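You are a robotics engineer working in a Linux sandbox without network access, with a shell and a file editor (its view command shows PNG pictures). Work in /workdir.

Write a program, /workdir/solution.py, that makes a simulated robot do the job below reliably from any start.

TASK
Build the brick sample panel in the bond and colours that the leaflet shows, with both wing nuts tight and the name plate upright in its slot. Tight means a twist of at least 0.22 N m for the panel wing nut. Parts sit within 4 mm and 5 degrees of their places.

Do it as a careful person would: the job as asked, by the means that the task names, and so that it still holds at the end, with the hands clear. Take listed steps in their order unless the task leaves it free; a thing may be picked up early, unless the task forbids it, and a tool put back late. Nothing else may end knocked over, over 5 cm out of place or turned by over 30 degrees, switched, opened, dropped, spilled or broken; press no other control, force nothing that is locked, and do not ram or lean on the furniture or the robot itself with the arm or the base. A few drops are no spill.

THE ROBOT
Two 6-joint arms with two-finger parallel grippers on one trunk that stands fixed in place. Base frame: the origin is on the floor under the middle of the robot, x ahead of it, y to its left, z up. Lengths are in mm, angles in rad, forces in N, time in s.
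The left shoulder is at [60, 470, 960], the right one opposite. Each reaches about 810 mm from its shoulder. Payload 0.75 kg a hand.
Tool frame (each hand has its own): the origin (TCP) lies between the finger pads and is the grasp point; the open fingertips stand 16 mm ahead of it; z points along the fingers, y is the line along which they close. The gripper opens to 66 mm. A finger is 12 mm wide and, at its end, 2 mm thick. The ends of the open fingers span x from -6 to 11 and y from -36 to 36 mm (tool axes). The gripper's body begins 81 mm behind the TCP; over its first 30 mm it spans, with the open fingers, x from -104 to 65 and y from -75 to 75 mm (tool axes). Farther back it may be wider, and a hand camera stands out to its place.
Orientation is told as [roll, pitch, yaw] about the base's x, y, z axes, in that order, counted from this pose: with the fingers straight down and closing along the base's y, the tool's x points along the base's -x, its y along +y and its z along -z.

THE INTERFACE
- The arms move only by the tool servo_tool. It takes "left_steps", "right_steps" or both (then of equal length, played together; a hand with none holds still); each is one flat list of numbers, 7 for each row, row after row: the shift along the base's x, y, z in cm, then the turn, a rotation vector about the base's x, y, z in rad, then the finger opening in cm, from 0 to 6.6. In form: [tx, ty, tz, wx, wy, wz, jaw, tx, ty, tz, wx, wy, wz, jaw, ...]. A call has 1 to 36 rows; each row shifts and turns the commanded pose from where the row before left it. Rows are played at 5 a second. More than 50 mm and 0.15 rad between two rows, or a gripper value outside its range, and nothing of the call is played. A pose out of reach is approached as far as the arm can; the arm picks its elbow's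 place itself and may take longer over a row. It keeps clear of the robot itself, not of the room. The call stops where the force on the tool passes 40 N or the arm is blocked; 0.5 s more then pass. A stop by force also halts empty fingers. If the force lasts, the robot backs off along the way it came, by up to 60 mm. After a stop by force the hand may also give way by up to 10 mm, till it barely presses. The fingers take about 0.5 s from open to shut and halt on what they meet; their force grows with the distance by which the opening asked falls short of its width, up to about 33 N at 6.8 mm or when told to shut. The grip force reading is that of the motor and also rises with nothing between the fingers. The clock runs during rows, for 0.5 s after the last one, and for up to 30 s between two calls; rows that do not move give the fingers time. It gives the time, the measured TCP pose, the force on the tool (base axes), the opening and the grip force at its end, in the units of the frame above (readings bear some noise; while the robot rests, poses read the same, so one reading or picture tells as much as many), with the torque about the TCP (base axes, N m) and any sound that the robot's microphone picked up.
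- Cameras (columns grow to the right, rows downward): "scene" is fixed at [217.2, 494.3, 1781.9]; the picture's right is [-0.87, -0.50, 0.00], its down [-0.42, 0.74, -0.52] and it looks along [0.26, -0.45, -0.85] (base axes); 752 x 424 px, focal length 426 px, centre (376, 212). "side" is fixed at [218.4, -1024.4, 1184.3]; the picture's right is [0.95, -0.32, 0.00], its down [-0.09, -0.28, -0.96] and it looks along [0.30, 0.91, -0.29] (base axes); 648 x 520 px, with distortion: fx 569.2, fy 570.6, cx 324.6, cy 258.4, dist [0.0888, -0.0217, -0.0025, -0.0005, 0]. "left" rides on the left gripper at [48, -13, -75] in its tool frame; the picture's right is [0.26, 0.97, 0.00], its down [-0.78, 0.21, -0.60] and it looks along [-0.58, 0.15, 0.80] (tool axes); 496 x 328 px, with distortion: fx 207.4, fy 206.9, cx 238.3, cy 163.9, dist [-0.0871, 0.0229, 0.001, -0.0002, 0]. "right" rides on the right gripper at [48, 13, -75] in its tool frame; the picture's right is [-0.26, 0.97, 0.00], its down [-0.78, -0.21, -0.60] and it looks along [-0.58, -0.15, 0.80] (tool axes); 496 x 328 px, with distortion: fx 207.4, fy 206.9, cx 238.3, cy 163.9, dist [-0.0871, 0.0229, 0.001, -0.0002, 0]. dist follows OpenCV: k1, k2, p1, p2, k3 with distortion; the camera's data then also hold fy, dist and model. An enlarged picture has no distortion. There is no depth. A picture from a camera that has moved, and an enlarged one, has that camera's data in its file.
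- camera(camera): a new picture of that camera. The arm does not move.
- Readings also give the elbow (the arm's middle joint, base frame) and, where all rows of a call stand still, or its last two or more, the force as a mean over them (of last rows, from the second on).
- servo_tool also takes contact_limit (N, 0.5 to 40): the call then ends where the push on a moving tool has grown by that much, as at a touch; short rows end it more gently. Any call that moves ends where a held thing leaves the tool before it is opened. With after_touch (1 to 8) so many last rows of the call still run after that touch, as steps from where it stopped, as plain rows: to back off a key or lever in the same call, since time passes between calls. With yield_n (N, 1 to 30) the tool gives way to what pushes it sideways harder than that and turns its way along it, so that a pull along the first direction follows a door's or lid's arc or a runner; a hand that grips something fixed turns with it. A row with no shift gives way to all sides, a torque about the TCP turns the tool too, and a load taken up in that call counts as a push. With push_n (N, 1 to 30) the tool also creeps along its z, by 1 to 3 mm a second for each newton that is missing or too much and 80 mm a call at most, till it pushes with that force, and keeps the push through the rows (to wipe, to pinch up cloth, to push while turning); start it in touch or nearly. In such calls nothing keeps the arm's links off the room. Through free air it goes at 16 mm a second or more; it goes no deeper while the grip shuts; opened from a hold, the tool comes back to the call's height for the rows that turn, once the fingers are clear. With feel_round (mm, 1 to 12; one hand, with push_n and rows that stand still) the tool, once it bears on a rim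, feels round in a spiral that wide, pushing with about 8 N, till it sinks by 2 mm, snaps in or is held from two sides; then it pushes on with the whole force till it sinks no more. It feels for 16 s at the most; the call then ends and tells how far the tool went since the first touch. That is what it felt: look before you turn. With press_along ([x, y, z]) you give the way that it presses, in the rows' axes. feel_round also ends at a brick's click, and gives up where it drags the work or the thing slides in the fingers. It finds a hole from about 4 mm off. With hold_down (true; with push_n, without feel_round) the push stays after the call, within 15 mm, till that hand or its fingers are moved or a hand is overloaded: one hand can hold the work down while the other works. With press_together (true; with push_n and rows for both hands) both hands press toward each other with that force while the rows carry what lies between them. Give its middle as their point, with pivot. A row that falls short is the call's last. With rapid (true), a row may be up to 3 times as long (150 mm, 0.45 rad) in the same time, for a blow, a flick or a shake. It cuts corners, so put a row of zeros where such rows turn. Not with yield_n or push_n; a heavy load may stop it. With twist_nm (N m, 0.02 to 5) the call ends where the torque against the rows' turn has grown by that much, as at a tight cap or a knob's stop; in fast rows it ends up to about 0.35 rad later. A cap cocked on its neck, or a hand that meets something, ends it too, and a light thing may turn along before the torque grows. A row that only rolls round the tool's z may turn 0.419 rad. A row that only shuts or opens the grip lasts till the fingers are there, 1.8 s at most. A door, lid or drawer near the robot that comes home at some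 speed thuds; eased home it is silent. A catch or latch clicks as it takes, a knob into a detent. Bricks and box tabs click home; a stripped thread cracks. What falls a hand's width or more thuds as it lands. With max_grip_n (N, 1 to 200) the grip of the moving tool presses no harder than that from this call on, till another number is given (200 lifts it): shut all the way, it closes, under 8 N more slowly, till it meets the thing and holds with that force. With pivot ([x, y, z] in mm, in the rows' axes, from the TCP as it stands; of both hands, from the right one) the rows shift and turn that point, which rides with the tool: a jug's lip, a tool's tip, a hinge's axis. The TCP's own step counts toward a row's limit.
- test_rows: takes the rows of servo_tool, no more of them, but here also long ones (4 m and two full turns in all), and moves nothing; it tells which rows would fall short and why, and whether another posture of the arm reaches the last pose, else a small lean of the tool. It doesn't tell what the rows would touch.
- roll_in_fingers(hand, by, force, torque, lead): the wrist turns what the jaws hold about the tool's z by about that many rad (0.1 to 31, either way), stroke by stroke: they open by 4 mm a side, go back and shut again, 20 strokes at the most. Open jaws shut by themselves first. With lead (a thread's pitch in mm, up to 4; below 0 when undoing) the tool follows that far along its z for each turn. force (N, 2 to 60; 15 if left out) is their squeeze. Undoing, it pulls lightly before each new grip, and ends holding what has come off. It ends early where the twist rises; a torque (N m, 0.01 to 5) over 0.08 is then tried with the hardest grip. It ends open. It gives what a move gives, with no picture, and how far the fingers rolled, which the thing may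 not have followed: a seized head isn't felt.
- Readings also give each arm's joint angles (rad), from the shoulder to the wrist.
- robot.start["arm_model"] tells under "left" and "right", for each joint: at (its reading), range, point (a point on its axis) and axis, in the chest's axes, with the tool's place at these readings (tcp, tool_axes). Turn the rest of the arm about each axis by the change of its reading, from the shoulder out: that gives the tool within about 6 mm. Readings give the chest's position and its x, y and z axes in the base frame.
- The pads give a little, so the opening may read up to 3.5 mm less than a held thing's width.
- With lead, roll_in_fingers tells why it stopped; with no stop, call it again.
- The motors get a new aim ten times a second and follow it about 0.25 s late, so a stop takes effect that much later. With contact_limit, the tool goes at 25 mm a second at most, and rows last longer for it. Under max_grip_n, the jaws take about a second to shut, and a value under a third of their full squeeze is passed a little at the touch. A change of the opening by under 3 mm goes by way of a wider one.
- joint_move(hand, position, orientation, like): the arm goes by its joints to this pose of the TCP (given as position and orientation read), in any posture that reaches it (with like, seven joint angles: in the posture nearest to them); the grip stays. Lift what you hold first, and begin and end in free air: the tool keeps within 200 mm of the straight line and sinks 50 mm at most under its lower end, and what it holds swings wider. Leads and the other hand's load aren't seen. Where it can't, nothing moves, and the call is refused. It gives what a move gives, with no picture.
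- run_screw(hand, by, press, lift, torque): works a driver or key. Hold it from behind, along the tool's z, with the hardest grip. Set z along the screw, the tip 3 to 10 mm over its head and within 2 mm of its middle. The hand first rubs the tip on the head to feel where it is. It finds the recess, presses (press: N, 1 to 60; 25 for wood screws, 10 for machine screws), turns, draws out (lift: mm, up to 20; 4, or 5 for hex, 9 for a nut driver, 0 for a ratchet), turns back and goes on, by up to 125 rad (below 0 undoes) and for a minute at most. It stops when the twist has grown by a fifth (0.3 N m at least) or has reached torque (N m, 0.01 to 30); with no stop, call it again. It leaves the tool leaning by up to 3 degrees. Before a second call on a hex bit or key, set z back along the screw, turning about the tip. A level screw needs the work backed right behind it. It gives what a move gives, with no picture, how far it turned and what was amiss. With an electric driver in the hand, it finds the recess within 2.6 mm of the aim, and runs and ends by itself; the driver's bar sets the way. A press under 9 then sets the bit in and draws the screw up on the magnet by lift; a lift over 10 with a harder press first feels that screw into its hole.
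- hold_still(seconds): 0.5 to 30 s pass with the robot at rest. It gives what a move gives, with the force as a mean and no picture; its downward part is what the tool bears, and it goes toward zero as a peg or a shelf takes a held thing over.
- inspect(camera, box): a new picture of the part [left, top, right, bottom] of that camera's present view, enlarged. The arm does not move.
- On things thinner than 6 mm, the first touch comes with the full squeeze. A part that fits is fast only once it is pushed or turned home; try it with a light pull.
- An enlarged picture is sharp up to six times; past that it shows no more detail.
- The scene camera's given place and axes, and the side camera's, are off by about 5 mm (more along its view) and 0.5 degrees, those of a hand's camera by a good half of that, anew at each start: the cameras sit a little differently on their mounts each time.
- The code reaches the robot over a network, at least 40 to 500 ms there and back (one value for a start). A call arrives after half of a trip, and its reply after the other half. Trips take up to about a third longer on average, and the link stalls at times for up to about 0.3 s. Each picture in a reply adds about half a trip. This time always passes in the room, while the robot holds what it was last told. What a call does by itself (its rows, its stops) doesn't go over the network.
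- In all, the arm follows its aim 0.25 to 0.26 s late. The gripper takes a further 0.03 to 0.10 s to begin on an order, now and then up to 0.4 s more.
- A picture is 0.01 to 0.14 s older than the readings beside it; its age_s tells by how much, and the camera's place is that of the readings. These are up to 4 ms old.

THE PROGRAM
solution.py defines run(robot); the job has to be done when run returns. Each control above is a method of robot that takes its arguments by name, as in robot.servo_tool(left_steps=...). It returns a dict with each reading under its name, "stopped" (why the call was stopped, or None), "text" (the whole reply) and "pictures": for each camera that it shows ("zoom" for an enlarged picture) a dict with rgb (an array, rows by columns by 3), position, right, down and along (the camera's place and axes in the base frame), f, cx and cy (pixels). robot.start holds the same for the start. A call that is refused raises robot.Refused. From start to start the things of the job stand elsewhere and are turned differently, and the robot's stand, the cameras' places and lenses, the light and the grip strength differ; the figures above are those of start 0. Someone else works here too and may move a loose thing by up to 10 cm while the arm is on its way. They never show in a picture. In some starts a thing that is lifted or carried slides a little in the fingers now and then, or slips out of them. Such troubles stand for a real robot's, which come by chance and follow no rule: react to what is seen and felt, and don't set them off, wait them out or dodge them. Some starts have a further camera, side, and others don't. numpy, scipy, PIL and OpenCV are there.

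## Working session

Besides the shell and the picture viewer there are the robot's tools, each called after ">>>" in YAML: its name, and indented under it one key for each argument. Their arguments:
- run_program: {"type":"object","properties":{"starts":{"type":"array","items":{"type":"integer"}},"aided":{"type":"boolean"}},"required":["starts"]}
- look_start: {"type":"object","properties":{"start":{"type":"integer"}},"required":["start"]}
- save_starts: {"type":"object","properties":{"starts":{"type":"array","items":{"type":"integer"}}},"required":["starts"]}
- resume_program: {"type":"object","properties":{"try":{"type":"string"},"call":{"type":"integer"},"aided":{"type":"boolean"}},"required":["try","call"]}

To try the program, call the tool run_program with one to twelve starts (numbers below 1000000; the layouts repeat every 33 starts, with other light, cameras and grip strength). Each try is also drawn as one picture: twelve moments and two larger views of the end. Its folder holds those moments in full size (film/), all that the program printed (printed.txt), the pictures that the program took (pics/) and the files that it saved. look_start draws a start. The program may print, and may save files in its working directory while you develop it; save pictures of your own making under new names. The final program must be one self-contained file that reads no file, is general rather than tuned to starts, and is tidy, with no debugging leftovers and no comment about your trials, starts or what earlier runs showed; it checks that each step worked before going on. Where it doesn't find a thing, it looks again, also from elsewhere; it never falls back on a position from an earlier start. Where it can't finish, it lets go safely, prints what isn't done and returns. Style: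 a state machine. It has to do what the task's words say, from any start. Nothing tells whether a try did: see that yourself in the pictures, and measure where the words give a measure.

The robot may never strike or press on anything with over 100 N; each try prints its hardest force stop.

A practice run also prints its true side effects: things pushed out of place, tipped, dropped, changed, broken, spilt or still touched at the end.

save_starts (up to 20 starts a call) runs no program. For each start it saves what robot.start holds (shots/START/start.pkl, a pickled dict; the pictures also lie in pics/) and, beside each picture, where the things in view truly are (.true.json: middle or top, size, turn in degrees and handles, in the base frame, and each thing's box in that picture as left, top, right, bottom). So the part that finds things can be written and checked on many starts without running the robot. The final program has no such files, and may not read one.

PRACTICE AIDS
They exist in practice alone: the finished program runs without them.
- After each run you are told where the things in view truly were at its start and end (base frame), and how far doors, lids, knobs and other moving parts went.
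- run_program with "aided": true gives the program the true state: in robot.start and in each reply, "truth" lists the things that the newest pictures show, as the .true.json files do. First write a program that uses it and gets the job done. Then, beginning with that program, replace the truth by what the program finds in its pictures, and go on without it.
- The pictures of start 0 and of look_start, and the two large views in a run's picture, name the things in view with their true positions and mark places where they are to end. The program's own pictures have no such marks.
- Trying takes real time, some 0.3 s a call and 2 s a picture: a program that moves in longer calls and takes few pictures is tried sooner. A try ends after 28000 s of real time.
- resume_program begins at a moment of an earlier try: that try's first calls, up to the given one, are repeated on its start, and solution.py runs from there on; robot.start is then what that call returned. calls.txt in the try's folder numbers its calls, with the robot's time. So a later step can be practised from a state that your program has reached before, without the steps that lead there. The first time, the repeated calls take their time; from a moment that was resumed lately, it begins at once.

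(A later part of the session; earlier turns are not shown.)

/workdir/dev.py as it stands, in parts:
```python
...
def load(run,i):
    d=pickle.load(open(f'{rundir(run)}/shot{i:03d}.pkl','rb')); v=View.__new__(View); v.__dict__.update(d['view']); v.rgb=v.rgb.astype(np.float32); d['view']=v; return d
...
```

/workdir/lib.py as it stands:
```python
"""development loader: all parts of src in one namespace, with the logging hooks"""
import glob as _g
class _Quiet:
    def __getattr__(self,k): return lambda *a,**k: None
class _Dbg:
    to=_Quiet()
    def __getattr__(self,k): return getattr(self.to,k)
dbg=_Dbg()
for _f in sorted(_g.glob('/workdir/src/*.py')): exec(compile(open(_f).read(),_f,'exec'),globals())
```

```bash
cd /workdir; ./ov 051
```

```text
36:#16 81s missing {}
38:#16 81s STATE fetch the full brown slip 1 of course 1
41:#16 81s pick full brown left [462.7 347.3 740.0] z [0.0 -0.2 -1.0] skew 0.0
59:#34 113s landed [-10.3 -9.2 -103.3 99.7 1.0 0.5] 0 4 11
64:#39 119s rel [0.2 -0.9 0.7] [0.0 -1.1 0.1] 0.72
65:#39 119s MARK  real 157s
67:#39 119s STATE fetch the full brown slip 2 of course 1
70:#39 119s pick full brown right [468.0 -392.1 740.0] z [0.0 0.2 -1.0] skew 0.0
90:#63 161s landed [-8.6 -8.7 -101.2 101.8 -1.7 0.1] 0 4 11
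91:#64 162s landed [-9.6 -11.3 -100.9 102.1 -1.3 0.4] 0 4 12.2
96:#69 168s rel [-0.1 0.2 0.5] [0.1 -0.5 0.0] 0.69
97:#69 168s MARK  real 208s
99:#69 168s STATE review the rail on course 1
101:#70 168s review 0.74 0.71
103:#70 168s STATE fetch the rail on course 1
104:#70 168s pick rail left [352.6 -19.5 740.0] z [0.0 -0.5 -0.9] skew 0.0
141:#116 241s rel [1.0 -0.2 0.2] [0.1 -0.7 0.0] 0.54
142:#116 241s MARK  real 294s
144:#116 241s STATE fetch the half red slip 1 of course 2
147:#116 241s pick half red left [532.6 284.3 740.0] z [0.0 0.0 -1.0] skew 0.0
165:#140 282s landed [-10.6 -10.7 -50.8 50.7 -0.4 -0.8] 0 4 11
170:#145 288s rel [-0.1 0.1 0.5] [-0.0 -1.0 0.2] 0.69
171:#145 288s MARK  real 339s
173:#145 288s STATE fetch the full buff slip 2 of course 2
176:#145 288s pick full buff right [366.1 -407.4 740.0] z [0.0 0.6 -0.8] skew 0.0
194:#165 330s landed [-8.6 -8.0 -100.7 102.3 -3.4 -2.7] 0 4 11
195:#166 331s landed [-9.7 -9.9 -101.8 101.2 -3.9 -3.4] 0 4 12.2
200:#171 337s rel [0.5 -0.5 0.2] [0.2 -0.0 0.2] 0.55
201:#171 337s MARK  real 394s
203:#171 337s STATE fetch the half red slip 3 of course 2
207:#171 337s pick half red left [694.2 269.7 739.8] z [0.2 -0.7 -0.7] skew 9.87
225:#193 389s pick half red right [373.2 -1.3 740.0] z [0.0 0.0 -1.0] skew 0.0
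245:#214 421s landed [-9.2 -9.9 -50.9 50.6 -2.3 -1.9] 0 4 11
250:#219 427s rel [-0.0 1.6 -0.3] [-0.0 1.3 0.2] 0.64
251:#219 427s MARK  real 498s
253:#219 427s STATE review the rail on course 2
255:#220 427s review 0.73 0.56 None
257:#220 427s STATE fetch the rail on course 2
258:#220 427s pick rail left [413.4 -7.2 739.9] z [0.0 -0.5 -0.9] skew 0.0
308:#287 521s rel [-0.2 -0.2 0.9] [0.0 -1.7 -0.0] 0.52
309:#287 521s MARK  real 627s
311:#287 521s STATE fetch the full brown slip 1 of course 3
314:#287 521s pick full brown left [369.4 373.2 740.0] z [0.0 -0.5 -0.9] skew 0.0
332:#305 557s landed [-9.4 -9.1 -102.6 100.4 2.0 0.2] 0 4 11
337:#310 563s rel [1.1 -0.0 0.2] [0.0 -0.7 0.2] 0.73
338:#310 563s MARK  real 684s
340:#310 563s STATE fetch the full brown slip 2 of course 3
343:#310 563s pick full brown right [411.0 -369.0 739.9] z [0.0 0.3 -0.9] skew 0.0
363:#331 601s landed [-9.0 -10.3 -100.9 102.1 -0.2 1.8] 0 4 11
364:#332 602s landed [-9.9 -11.0 -101.1 101.9 0.0 1.2] 0 4 12.2
369:#337 608s rel [0.8 -0.1 -0.1] [0.0 -0.4 -0.1] 0.71
370:#337 608s MARK  real 743s
372:#337 608s STATE review the rail on course 3
374:#338 608s review 0.74 0.73
376:#338 608s STATE fetch the rail on course 3
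377:#338 608s pick rail left [470.5 -3.5 739.6] z [0.0 -0.5 -0.9] skew 0.0
414:#389 687s rel [0.4 -0.9 0.5] [0.0 -0.8 -0.0] 0.61
415:#389 687s MARK  real 833s
417:#389 687s STATE fetch the half buff slip 1 of course 4
420:#389 687s pick half buff right [529.3 -312.8 740.1] z [0.0 0.0 -1.0] skew 0.0
433:#412 727s pick half buff left [402.2 -1.0 740.0] z [0.0 -0.6 -0.8] skew 0.0
451:#433 762s landed [-5.9 -4.7 -51.6 49.9 2.9 2.1] 0 4 11
452:#434 764s landed [-5.8 -4.0 -51.0 50.5 2.8 1.9] 0 6 11.8
453:#435 766s landed [-5.5 -3.1 -50.6 50.9 2.1 1.5] 0 8 12.6
454:#436 767s landed [-4.9 -2.2 -51.0 50.4 3.1 1.9] 0 10 13.4
455:#437 769s landed [-5.1 -1.5 -51.4 50.0 4.1 2.8] 0 12 14.2
456:#438 771s landed [-4.9 -1.1 -51.9 49.5 4.3 2.7] 0 14 15.0
457:#439 774s landed [-4.5 -0.8 -51.9 49.5 3.7 1.9] 0 16 15.8
458:#439 774s TROUBLE                ~~~~~^^
468:lib.Trouble: the half buff slip does not go into the channel
471:#440 774s STATE recover the half buff slip 1 of course 4
483:#450 788s landed [-5.3 -4.3 -51.4 50.1 0.8 -0.7] 0 4 11
484:#451 789s landed [-5.0 -4.0 -50.8 50.7 0.7 -0.6] 0 4 12.2
485:#452 791s TEXT ['stopped in row 4 (left hand): the force on the tool passed its limit at 40 N (the readings are from after the stop); the commanded pose is now the measured one']
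486:#454 793s landed [-3.4 -1.5 -50.7 50.8 0.7 -0.6] 0 4 13.4
487:#455 795s TEXT ['stopped in row 4 (left hand): the force on the tool passed its limit at 40 N (the readings are from after the stop); the commanded pose is now the measured one']
488:#457 797s landed [-2.9 0.1 -51.0 50.5 1.2 -0.2] 0 4 14.6
489:#458 799s TEXT ['stopped in row 4 (left hand): the force on the tool passed its limit at 42 N (the readings are from after the stop); the commanded pose is now the measured one']
490:#460 802s landed [-3.0 0.7 -50.8 50.6 0.2 -0.9] 0 4 15.8
491:#461 803s TEXT ['stopped in row 4 (left hand): the force on the tool passed its limit at 46 N (the readings are from after the stop); the commanded pose is now the measured one']
492:#463 805s landed [-2.4 2.2 -49.7 51.7 0.2 -0.2] 0 4 17.0
493:#464 807s TEXT ['stopped in row 5 (left hand): the force on the tool passed its limit at 41 N (the readings are from after the stop); the commanded pose is now the measured one']
494:#466 809s landed [-2.3 2.9 -49.6 51.8 0.7 0.3] 0 4 18.2
495:#466 809s TROUBLE                ~~~~~^^
505:lib.Trouble: the half buff slip does not go into the channel
508:#467 809s STATE recover the half buff slip 1 of course 4
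520:#476 823s landed [-10.4 -10.5 -49.7 51.8 1.6 1.2] 0 4 11
525:#481 829s rel [1.1 0.1 0.8] [-0.0 -1.0 0.0] 0.56
526:#481 829s MARK  real 979s
528:#481 829s STATE fetch the full red slip 2 of course 4
531:#481 829s pick full red left [415.4 347.7 740.0] z [0.0 -0.6 -0.8] skew 0.0
549:#500 864s landed [-10.2 -9.2 -102.1 100.9 0.1 -1.5] 0 4 11
554:#505 870s rel [1.7 0.3 0.9] [-0.1 -1.2 0.0] 0.75
555:#505 870s MARK  real 1024s
557:#505 870s STATE fetch the half buff slip 3 of course 4
560:#505 870s pick half buff right [599.3 -325.2 739.6] z [0.0 0.6 -0.8] skew 0.0
580:#527 910s landed [-9.9 -10.2 -49.8 51.7 -0.5 -0.5] 0 4 11
585:#532 916s rel [1.7 0.0 0.4] [-0.1 -0.6 -0.0] 0.57
586:#532 916s MARK  real 1070s
588:#532 916s STATE review the rail on course 4
590:#533 916s review 0.56 0.76 0.44
592:#533 916s STATE fetch the rail on course 4
596:#536 924s pick DRAW left 45 35.0
598:#540 928s RELOCATED 1 [62.4 71.3 67.8 55.6 -15.9 -10.3 6.7 7.9 13.3 10.0]
603:#540 928s pick rail left [505.4 -14.6 740.4] z [0.0 -0.5 -0.9] skew 0.0
641:#591 1005s TROUBLE 0_job.py", line 17, in run
653:lib.Trouble: a hole of the rail does not go on its rod
656:#592 1005s STATE recover the rail on course 4
677:#617 1034s TROUBLE 0_job.py", line 17, in run
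689:lib.Trouble: a hole of the rail does not go on its rod
692:#618 1034s STATE recover the rail on course 4
712:#641 1063s rel [0.5 -0.4 0.7] [-0.0 -0.4 0.0] 0.68
713:#641 1063s MARK  real 1270s
715:#641 1063s STATE fetch the name plate
716:#641 1063s pick plate left [640.8 329.6 745.1] z [0.0 -0.5 -0.9] skew 0.0
777:#709 1162s rel [0.1 -1.0 0.8] [0.1 -0.8 0.1] 0.62
778:#709 1162s MARK  real 1399s
780:#709 1162s STATE fetch the right wing nut
781:#709 1162s pick nut right [616.7 -462.8 739.9] z [0.5 0.0 -0.9] skew 0.0
871:#800 1464s TEXT ['stopped in row 13 (right hand): the torque grew by the amount asked; the commanded pose is now the measured one']
880:#810 1482s RELOCATED 1 [-0.7 1.1 -1.9 -1.6 -2.1 -1.9 -1.8 -2.6 -2.5 -2.6 -0.8 -0.7]
886:#813 1491s MARK  real 1703s
888:#813 1491s STATE fetch the left wing nut
889:#813 1491s pick nut left [656.3 428.8 739.8] z [0.5 0.0 -0.9] skew 0.0
912:#848 1545s RELOCATED 11 [-0.6 -1.0 -0.1 -0.9 -1.8 -1.5 -1.7 -1.7 -1.7 -1.3 -1.3 1.0]
973:#901 1774s RELOCATED 2 [-2.0 -1.4 4.0 -1.8 -2.4 -3.1 -2.3 -2.3 -2.0 -2.2 -3.0 -2.3]
982:#908 1788s RELOCATED 1 [-1.2 4.0 -1.4 -2.5 -2.4 -2.3 -2.4 -1.8 -2.3 -2.3 -2.2 -2.1]
988:#911 1795s MARK  real 2149s
990:#911 1795s STATE finish []
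```

View /workdir/runs/051_start21/film.png

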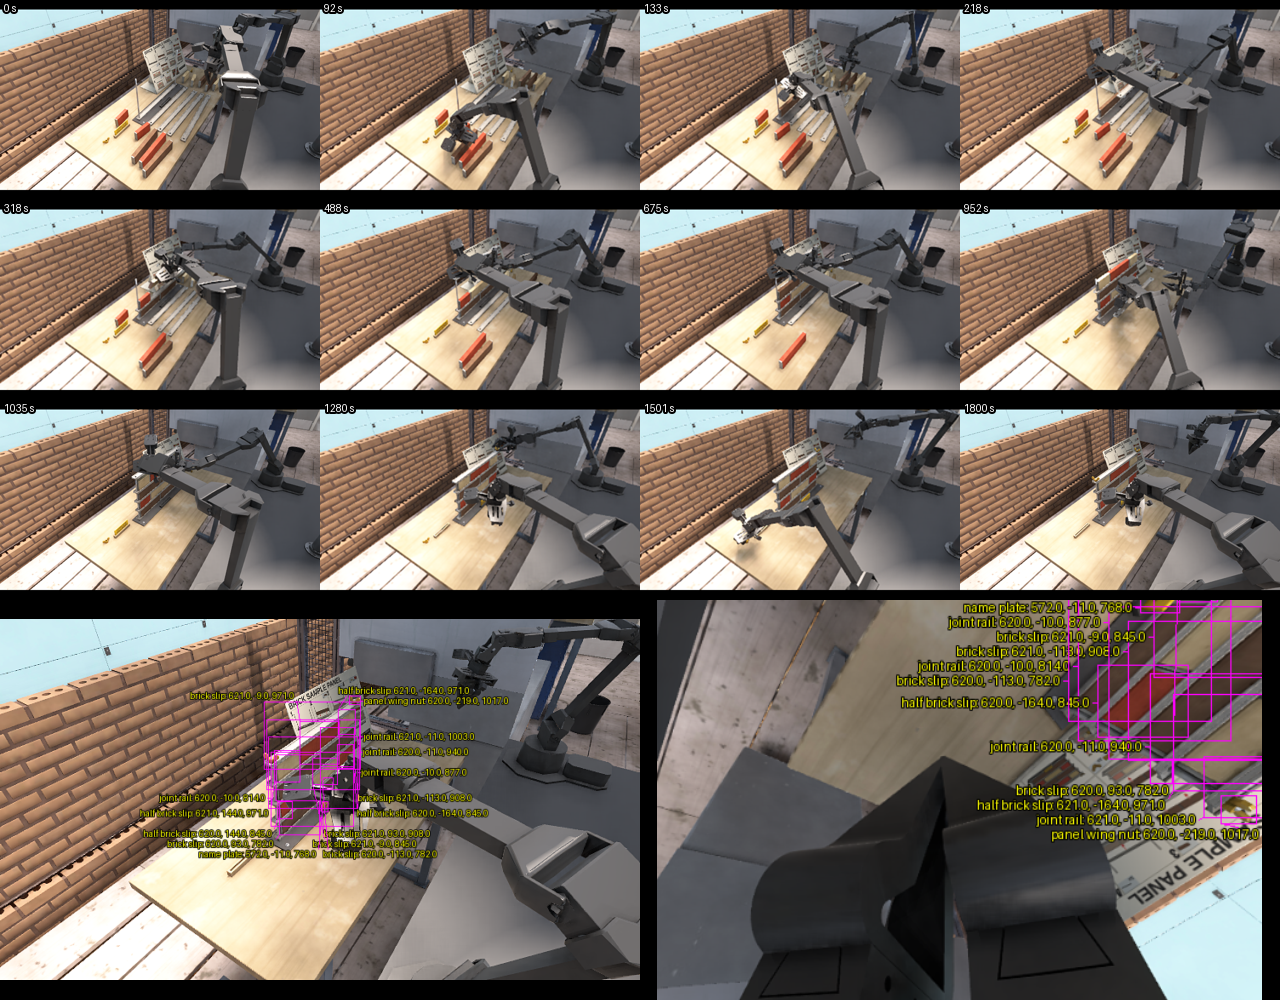

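```bash
cd /workdir && sed -n '433,457p;471,484p;508,525p' runs/051_start21/log.txt | cut -c1-220; python3 - <<'E'
from dev import *
rec=pickle.load(open('runs/051_start21/rec.pkl','rb'))
print([i for i,r in enumerate(rec) if r['why']])
E
```

```text
#412 727s pick half buff left [402.2 -1.0 740.0] z [0.0 -0.6 -0.8] skew 0.0
#414 732s look 144 left q0.51 n140 x1.1 hand[1.0 0.3 -0.0][0.0 -0.2 0.2]
#414 732s located half buff [3.9]
#414 732s confirm 0.39 buff
#414 732s seen half buff est [402.2 -1.6 768.5] yaw -0.3 tilt 0.0
#416 734s look 145 left q0.46 n118 x1.3 hand[0.6 0.3 -0.4][0.0 -0.1 0.1]
#419 739s miss [-2.1 -1.7 0.2]
#420 740s shut left [402.2 11.6 792.8] q [0.75 0.74 1.53 1.08 0.60 1.48] F [2.1 -2.8 0.1] M [-0.10 -0.02 0.09] gap 19.6 21.8
#421 742s STATE fit the half buff slip 1 of course 4
#421 742s lean [30.0 30.0 8.0]
#426 751s look 146 right q0.57 n453 x2.7 hand[1.5 -0.4 -0.1][0.1 0.0 -0.4] half buff[-0.3 0.3 0.1][-0.1 0.3 -0.3] m0.44
#427 751s look 147 left q0.43 n319 x1.7 hand[1.1 0.9 -0.3][0.1 -0.1 0.2] half buff[1.2 1.1 -0.3][0.1 -0.2 0.3] m0.20
#427 751s hover half buff est [611.8 147.5 1043.4] yaw 0.4 tilt 30.2
#427 751s lean [12.0 16.0 0.0]
#431 758s look 148 right q0.57 n442 x2.3 hand[-0.4 0.2 1.0][0.1 -0.0 0.0] half buff[0.9 0.3 0.5][-0.0 -0.4 0.1] m0.53
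#432 758s look 149 left q0.42 n163 x1.2 hand[-0.4 -0.1 0.1][0.1 -0.0 -0.2] half buff[-0.3 -0.1 0.2][0.1 0.0 -0.0] m0.35
#432 758s low half buff est [618.0 141.6 981.4] yaw -0.0 tilt 12.8
#432 758s edge [-7.8 -7.0 -57.5 44.0 8.8 8.4]
#433 762s landed [-5.9 -4.7 -51.6 49.9 2.9 2.1] 0 4 11
#434 764s landed [-5.8 -4.0 -51.0 50.5 2.8 1.9] 0 6 11.8
#435 766s landed [-5.5 -3.1 -50.6 50.9 2.1 1.5] 0 8 12.6
#436 767s landed [-4.9 -2.2 -51.0 50.4 3.1 1.9] 0 10 13.4
#437 769s landed [-5.1 -1.5 -51.4 50.0 4.1 2.8] 0 12 14.2
#438 771s landed [-4.9 -1.1 -51.9 49.5 4.3 2.7] 0 14 15.0
#439 774s landed [-4.5 -0.8 -51.9 49.5 3.7 1.9] 0 16 15.8
#440 774s STATE recover the half buff slip 1 of course 4
#440 774s STATE choose the half buff slip 1 of course 4
#440 774s STATE fit the half buff slip 1 of course 4
#440 774s lean [12.0 16.0 0.0]
#443 778s look 151 right q0.59 n453 x2.6 hand[0.3 -0.2 -1.1][-0.1 0.0 -0.0] half buff[-0.4 -0.3 -1.2][-0.3 0.6 -0.2] m0.45
#444 778s look 152 left q0.41 n187 x1.4 hand[0.8 0.6 -0.4][0.1 -0.1 0.1] half buff[0.7 0.6 -0.1][0.0 -0.2 0.3] m0.26
#444 778s hover half buff est [617.7 144.1 1042.4] yaw 0.6 tilt 15.5
#444 778s lean [12.0 16.0 0.0]
#448 784s look 153 right q0.57 n448 x1.8 hand[-0.0 -0.0 0.0][-0.0 -0.0 -0.0] half buff[0.8 0.5 0.3][0.2 -0.4 0.1] m0.54
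#449 784s look 154 left q0.41 n158 x0.5 hand[-0.0 0.0 -0.2][0.0 0.0 -0.0] half buff[-0.1 0.1 -0.0][0.0 0.0 0.0] m0.27
#449 784s low half buff est [618.5 142.2 981.1] yaw 0.5 tilt 12.5
#449 784s edge [-7.0 -7.1 -56.7 44.8 8.3 8.3]
#450 788s landed [-5.3 -4.3 -51.4 50.1 0.8 -0.7] 0 4 11
#451 789s landed [-5.0 -4.0 -50.8 50.7 0.7 -0.6] 0 4 12.2
#467 809s STATE recover the half buff slip 1 of course 4
#467 809s STATE choose the half buff slip 1 of course 4
#467 809s STATE fit the half buff slip 1 of course 4
#467 809s lean [12.0 16.0 0.0]
#470 813s look 156 right q0.57 n462 x0.9 hand[0.0 -0.0 0.1][0.0 -0.0 -0.0] half buff[-0.1 0.1 0.5][0.4 0.1 0.1] m0.43
#471 813s look 157 left q0.41 n196 x0.6 hand[-0.0 0.1 0.1][-0.0 0.0 0.0] half buff[-0.1 -0.1 0.0][-0.0 0.1 -0.2] m0.28
#471 813s hover half buff est [618.1 144.6 1042.6] yaw 0.2 tilt 16.0
#471 813s lean [30.0 30.0 12.0]
#474 819s look 158 right q0.55 n436 x1.9 hand[-0.3 0.3 -0.4][-0.0 0.1 0.0] half buff[0.1 0.6 -0.8][-0.1 -0.2 -0.0] m0.54
#475 819s look 159 left q0.54 n290 x2.5 hand[1.2 1.2 -0.8][-0.0 0.0 0.4] half buff[1.2 1.3 -1.1][0.2 0.1 0.4] m0.40
#475 819s low half buff est [611.2 144.3 973.8] yaw 0.6 tilt 29.5
#475 819s edge [-5.4 -5.7 -54.4 47.1 1.3 1.2]
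#476 823s landed [-10.4 -10.5 -49.7 51.8 1.6 1.2] 0 4 11
#479 829s STATE check the half buff slip 1 of course 4
#480 829s look 160 right q0.56 n499 x1.8 hand[0.1 -0.0 0.2][0.0 -0.0 -0.0]
#481 829s look 161 left q0.52 n381 x1.2 hand[-0.2 -0.1 -0.1][-0.1 0.2 0.0]
#481 829s stood half buff est [623.1 148.1 972.1] yaw 0.5 tilt 1.0
#481 829s rel [1.1 0.1 0.8] [-0.0 -1.0 0.0] 0.56
[247, 248, 249, 250, 251]
```

```bash
cd /workdir && sed -n '603,712p' runs/051_start21/log.txt | grep -vE "^ |^lib|^$" | cut -c1-220
```

```text
#540 928s pick rail left [505.4 -14.6 740.4] z [0.0 -0.5 -0.9] skew 0.0
#542 936s look 183 left q0.65 n183 x1.3 hand[0.1 0.4 -0.7][0.0 0.1 0.1]
#542 936s located rail [8.0]
#542 936s confirm 0.8 grey
#542 936s seen rail est [505.8 -15.8 746.9] yaw 0.7 tilt 0.2
#544 938s look 184 left q0.63 n178 x1.3 hand[0.6 0.4 -0.4][0.0 -0.0 0.1]
#546 941s miss [-0.8 0.2 -1.0]
#547 943s shut left [504.9 35.5 755.3] q [0.64 1.02 1.02 0.62 0.84 1.85] F [-5.0 2.9 1.6] M [-0.19 -0.04 0.07] gap 26.8 22.3
#553 957s look 185 left q0.61 n220 x2.0 hand[-0.7 0.0 1.0][-0.0 0.1 -0.1] rail[-0.7 0.0 0.2][-1.3 0.3 0.2] m0.66
#554 957s look 186 right q0.53 n316 x2.0 hand[-0.1 0.1 -0.2][-0.1 0.1 0.0] rail[0.1 0.0 -1.1][0.9 -1.1 -0.1] m0.61
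#555 957s look 187 scene q0.53 n478 x1.1 rail[0.1 0.1 0.0][0.2 0.1 -0.0] m0.58
#555 957s shown rail est [480.1 -17.8 970.3] yaw -0.0 tilt 1.3
#557 961s look 188 right q0.54 n318 x0.9 hand[0.1 -0.2 0.0][-0.0 -0.0 -0.0] rail[-0.0 -0.0 -0.2][0.0 0.3 0.0] m0.57
#560 966s miss [1.0 -1.0 1.2]
#561 966s look 189 left q0.61 n205 x2.2 hand[0.2 -0.0 1.0][-0.0 -0.1 -0.0] rail[0.2 -0.1 1.0][-0.1 -0.1 0.0] m0.60
#562 968s shut right [463.1 -19.2 974.6] q [1.03 0.59 1.74 -2.18 1.02 0.96] F [-1.9 -4.1 2.3] M [0.03 -0.09 0.04] gap 12.5 22.1
#565 971s look 190 left q0.56 n251 x1.7 hand[-0.5 0.1 0.1][0.0 0.1 -0.1] rail[0.0 -0.5 0.4][-1.3 0.2 0.2] m0.50
#566 971s look 191 right q0.53 n296 x2.7 hand[-0.4 0.2 -0.3][0.0 0.0 0.0] rail[0.3 -1.2 -1.1][1.1 -0.2 0.1] m0.57
#566 971s taken rail est [480.2 -19.3 970.8] yaw 0.3 tilt 1.2
#566 971s STATE fit the rail on course 4
#570 983s look 192 left q0.48 n248 x2.4 hand[0.1 -0.8 0.8][-0.2 -0.1 0.0] rail[0.7 1.9 1.1][0.6 -0.0 -0.6] m0.46
#571 983s look 193 scene q0.48 n113 x0.9 rail[0.2 0.4 -0.4][0.2 0.2 0.4] m0.51
#571 983s holes [-2.7 2.0 29.9 -4.1 2.0 37.2]
#575 988s look 194 left q0.50 n282 x2.8 hand[0.4 0.3 -0.1][0.0 -0.0 0.0] rail[0.1 0.1 2.2][0.3 -0.4 -0.1] m0.53
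#576 988s look 195 scene q0.51 n126 x0.8 rail[-0.0 0.1 -0.3][0.1 0.2 0.0] m0.58
#576 988s holes [1.5 -0.8 10.5 1.1 -0.6 20.3]
#581 995s look 196 left q0.47 n270 x3.0 hand[-0.1 -0.2 0.5][-0.1 -0.0 0.0] rail[-0.4 0.1 -1.2][1.8 -0.0 0.1] m0.53
#581 995s holes [-0.3 -0.0 -1.1 0.1 -0.0 0.1]
#583 997s look 197 left q0.53 n292 x1.4 hand[-0.2 -0.2 -0.2][0.0 0.1 -0.0] rail[-0.1 -0.0 -0.6][0.0 0.2 0.0] m0.58
#583 997s holes [1.0 -1.2 -0.5 -0.6 -1.2 1.7]
#585 999s look 198 left q0.50 n285 x2.0 hand[-0.1 0.0 0.2][-0.0 -0.0 -0.0] rail[-0.2 0.1 -1.0][-0.1 0.0 0.0] m0.55
#585 999s holes [1.3 1.6 1.7 1.7 1.6 1.6]
#587 1001s look 199 left q0.49 n274 x1.7 hand[-0.1 0.0 -0.5][0.0 0.1 -0.0] rail[0.1 -0.5 0.5][0.3 0.0 0.1] m0.57
#587 1001s holes [-3.2 0.5 -0.5 1.2 0.5 0.3]
#589 1003s look 200 left q0.52 n289 x1.7 hand[-0.1 0.0 0.2][-0.0 -0.0 0.0] rail[-0.1 0.4 0.2][-0.0 -0.1 -0.0] m0.55
#589 1003s holes [1.4 -0.0 2.6 0.8 -0.0 2.7]
#591 1005s look 201 left q0.51 n292 x1.5 hand[0.0 -0.0 0.0][-0.0 -0.0 0.0] rail[-0.2 0.2 0.0][0.1 0.1 0.0] m0.55
#591 1005s holes [-0.3 0.3 0.7 0.7 0.3 0.3]
#591 1005s TROUBLE 0_job.py", line 17, in run
#592 1005s snap 202 scene trouble
#592 1005s STATE recover the rail on course 4
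#592 1005s STATE choose the rail on course 4
#592 1005s STATE fit the rail on course 4
#596 1012s look 203 left q0.50 n246 x1.4 hand[0.6 -0.1 1.2][-0.2 -0.1 0.1] rail[0.8 0.3 -0.4][-0.0 0.1 0.1] m0.53
#597 1012s look 204 scene q0.49 n86 x0.6 rail[0.1 0.2 0.1][-0.0 0.2 0.2] m0.54
#597 1012s holes [1.5 0.8 28.5 3.5 1.0 42.2]
#601 1017s look 205 left q0.49 n261 x3.1 hand[-0.5 -0.6 -1.1][0.0 0.2 -0.1] rail[0.1 -0.0 -0.0][0.0 -0.0 -0.0] m0.54
#602 1017s look 206 scene q0.51 n102 x0.6 rail[-0.2 0.1 -0.1][0.1 0.1 0.0] m0.57
#602 1017s holes [-0.8 1.8 12.1 0.8 2.0 23.8]
#607 1024s look 207 left q0.50 n236 x2.8 hand[0.0 -0.1 1.0][-0.0 -0.1 -0.0] rail[0.0 0.4 -0.1][1.2 0.2 -0.1] m0.56
#607 1024s holes [0.8 0.8 -1.7 -0.7 0.8 3.2]
#609 1026s look 208 left q0.50 n233 x1.5 hand[-0.0 0.0 0.1][0.0 -0.0 -0.0] rail[0.1 -0.3 -0.7][0.1 0.1 -0.0] m0.56
#609 1026s holes [0.7 0.8 -1.9 -0.4 0.9 3.1]
#611 1028s look 209 left q0.50 n228 x0.9 hand[0.1 0.1 0.3][-0.0 -0.0 0.0] rail[0.2 -0.1 -0.1][0.2 0.0 -0.0] m0.56
#611 1028s holes [0.6 0.0 -2.2 -0.9 0.0 2.7]
#613 1030s look 210 left q0.50 n228 x1.7 hand[-0.1 0.0 -0.5][0.0 0.1 0.0] rail[-0.2 0.6 -0.5][-0.0 0.0 -0.0] m0.56
#613 1030s holes [0.8 -0.7 -2.2 -1.0 -0.7 2.5]
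#615 1032s look 211 left q0.49 n224 x1.8 hand[0.0 0.0 0.0][-0.0 -0.0 0.0] rail[0.7 -1.0 0.8][0.4 -0.1 -0.1] m0.57
#615 1032s holes [-0.5 -1.0 -0.9 0.2 -0.9 1.6]
#617 1034s look 212 left q0.50 n244 x1.6 hand[0.0 -0.0 0.0][-0.0 0.0 0.0] rail[0.1 0.3 -0.4][-0.2 0.2 -0.2] m0.56
#617 1034s holes [-0.3 0.9 5.2 -1.1 0.9 5.5]
#617 1034s TROUBLE 0_job.py", line 17, in run
#618 1034s snap 213 scene trouble
#618 1034s STATE recover the rail on course 4
#618 1034s STATE choose the rail on course 4
#618 1034s STATE fit the rail on course 4
#622 1041s look 214 left q0.50 n200 x1.2 hand[-0.0 0.2 -0.0][-0.1 0.1 0.1] rail[0.8 -1.2 0.2][0.0 0.1 -0.3] m0.52
#623 1041s look 215 scene q0.51 n111 x1.1 rail[-1.2 0.2 0.6][-0.1 0.2 -0.1] m0.52
#623 1041s holes [0.5 -1.0 28.8 -1.9 -0.8 40.6]
#627 1046s look 216 left q0.48 n196 x1.2 hand[0.1 0.2 -0.0][-0.0 0.0 0.0] rail[-0.3 0.5 -0.9][-0.1 0.0 0.1] m0.53
#628 1046s look 217 scene q0.52 n119 x1.8 rail[-0.4 0.1 -0.4][0.1 0.1 -0.0] m0.57
#628 1046s holes [-0.2 0.6 2.9 -0.3 0.9 19.1]
#633 1053s look 218 left q0.49 n179 x2.1 hand[-0.4 -0.4 -0.5][-0.0 0.1 -0.1] rail[-0.2 0.4 -0.8][-0.2 0.1 -0.0] m0.55
#633 1053s holes [0.2 -1.1 -10.7 0.2 -0.8 5.5]
#635 1055s look 219 left q0.51 n177 x1.5 hand[0.0 0.0 0.5][-0.0 -0.1 0.0] rail[-0.2 0.4 0.9][-0.2 -0.3 0.2] m0.54
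#636 1055s look 220 scene q0.49 n134 x0.5 rail[0.0 0.1 -0.1][0.0 0.1 0.1] m0.54
#636 1055s holes [1.7 -1.3 -13.7 0.4 -1.2 -8.9]
#637 1058s low right [604.4 -7.0 1014.7] q [0.80 0.77 1.21 -2.16 0.63 0.68] F [5.4 4.9 -5.4] M [0.01 -0.08 -0.05] gap 12.5 21.7
#637 1058s  rail est [623.2 -5.5 1013.9] yaw 0.6 tilt 0.5
#639 1063s STATE check the rail on course 4
#640 1063s look 221 left q0.51 n138 x1.0 hand[0.0 0.0 0.1][0.0 -0.0 -0.0]
#641 1063s look 222 right q0.66 n170 x1.6 hand[0.1 -0.5 -0.3][0.0 0.0 -0.1]
#641 1063s seated rail est [623.1 -5.7 1003.2] yaw 0.5 tilt 0.6
#641 1063s rel [0.5 -0.4 0.7] [-0.0 -0.4 0.0] 0.68
```

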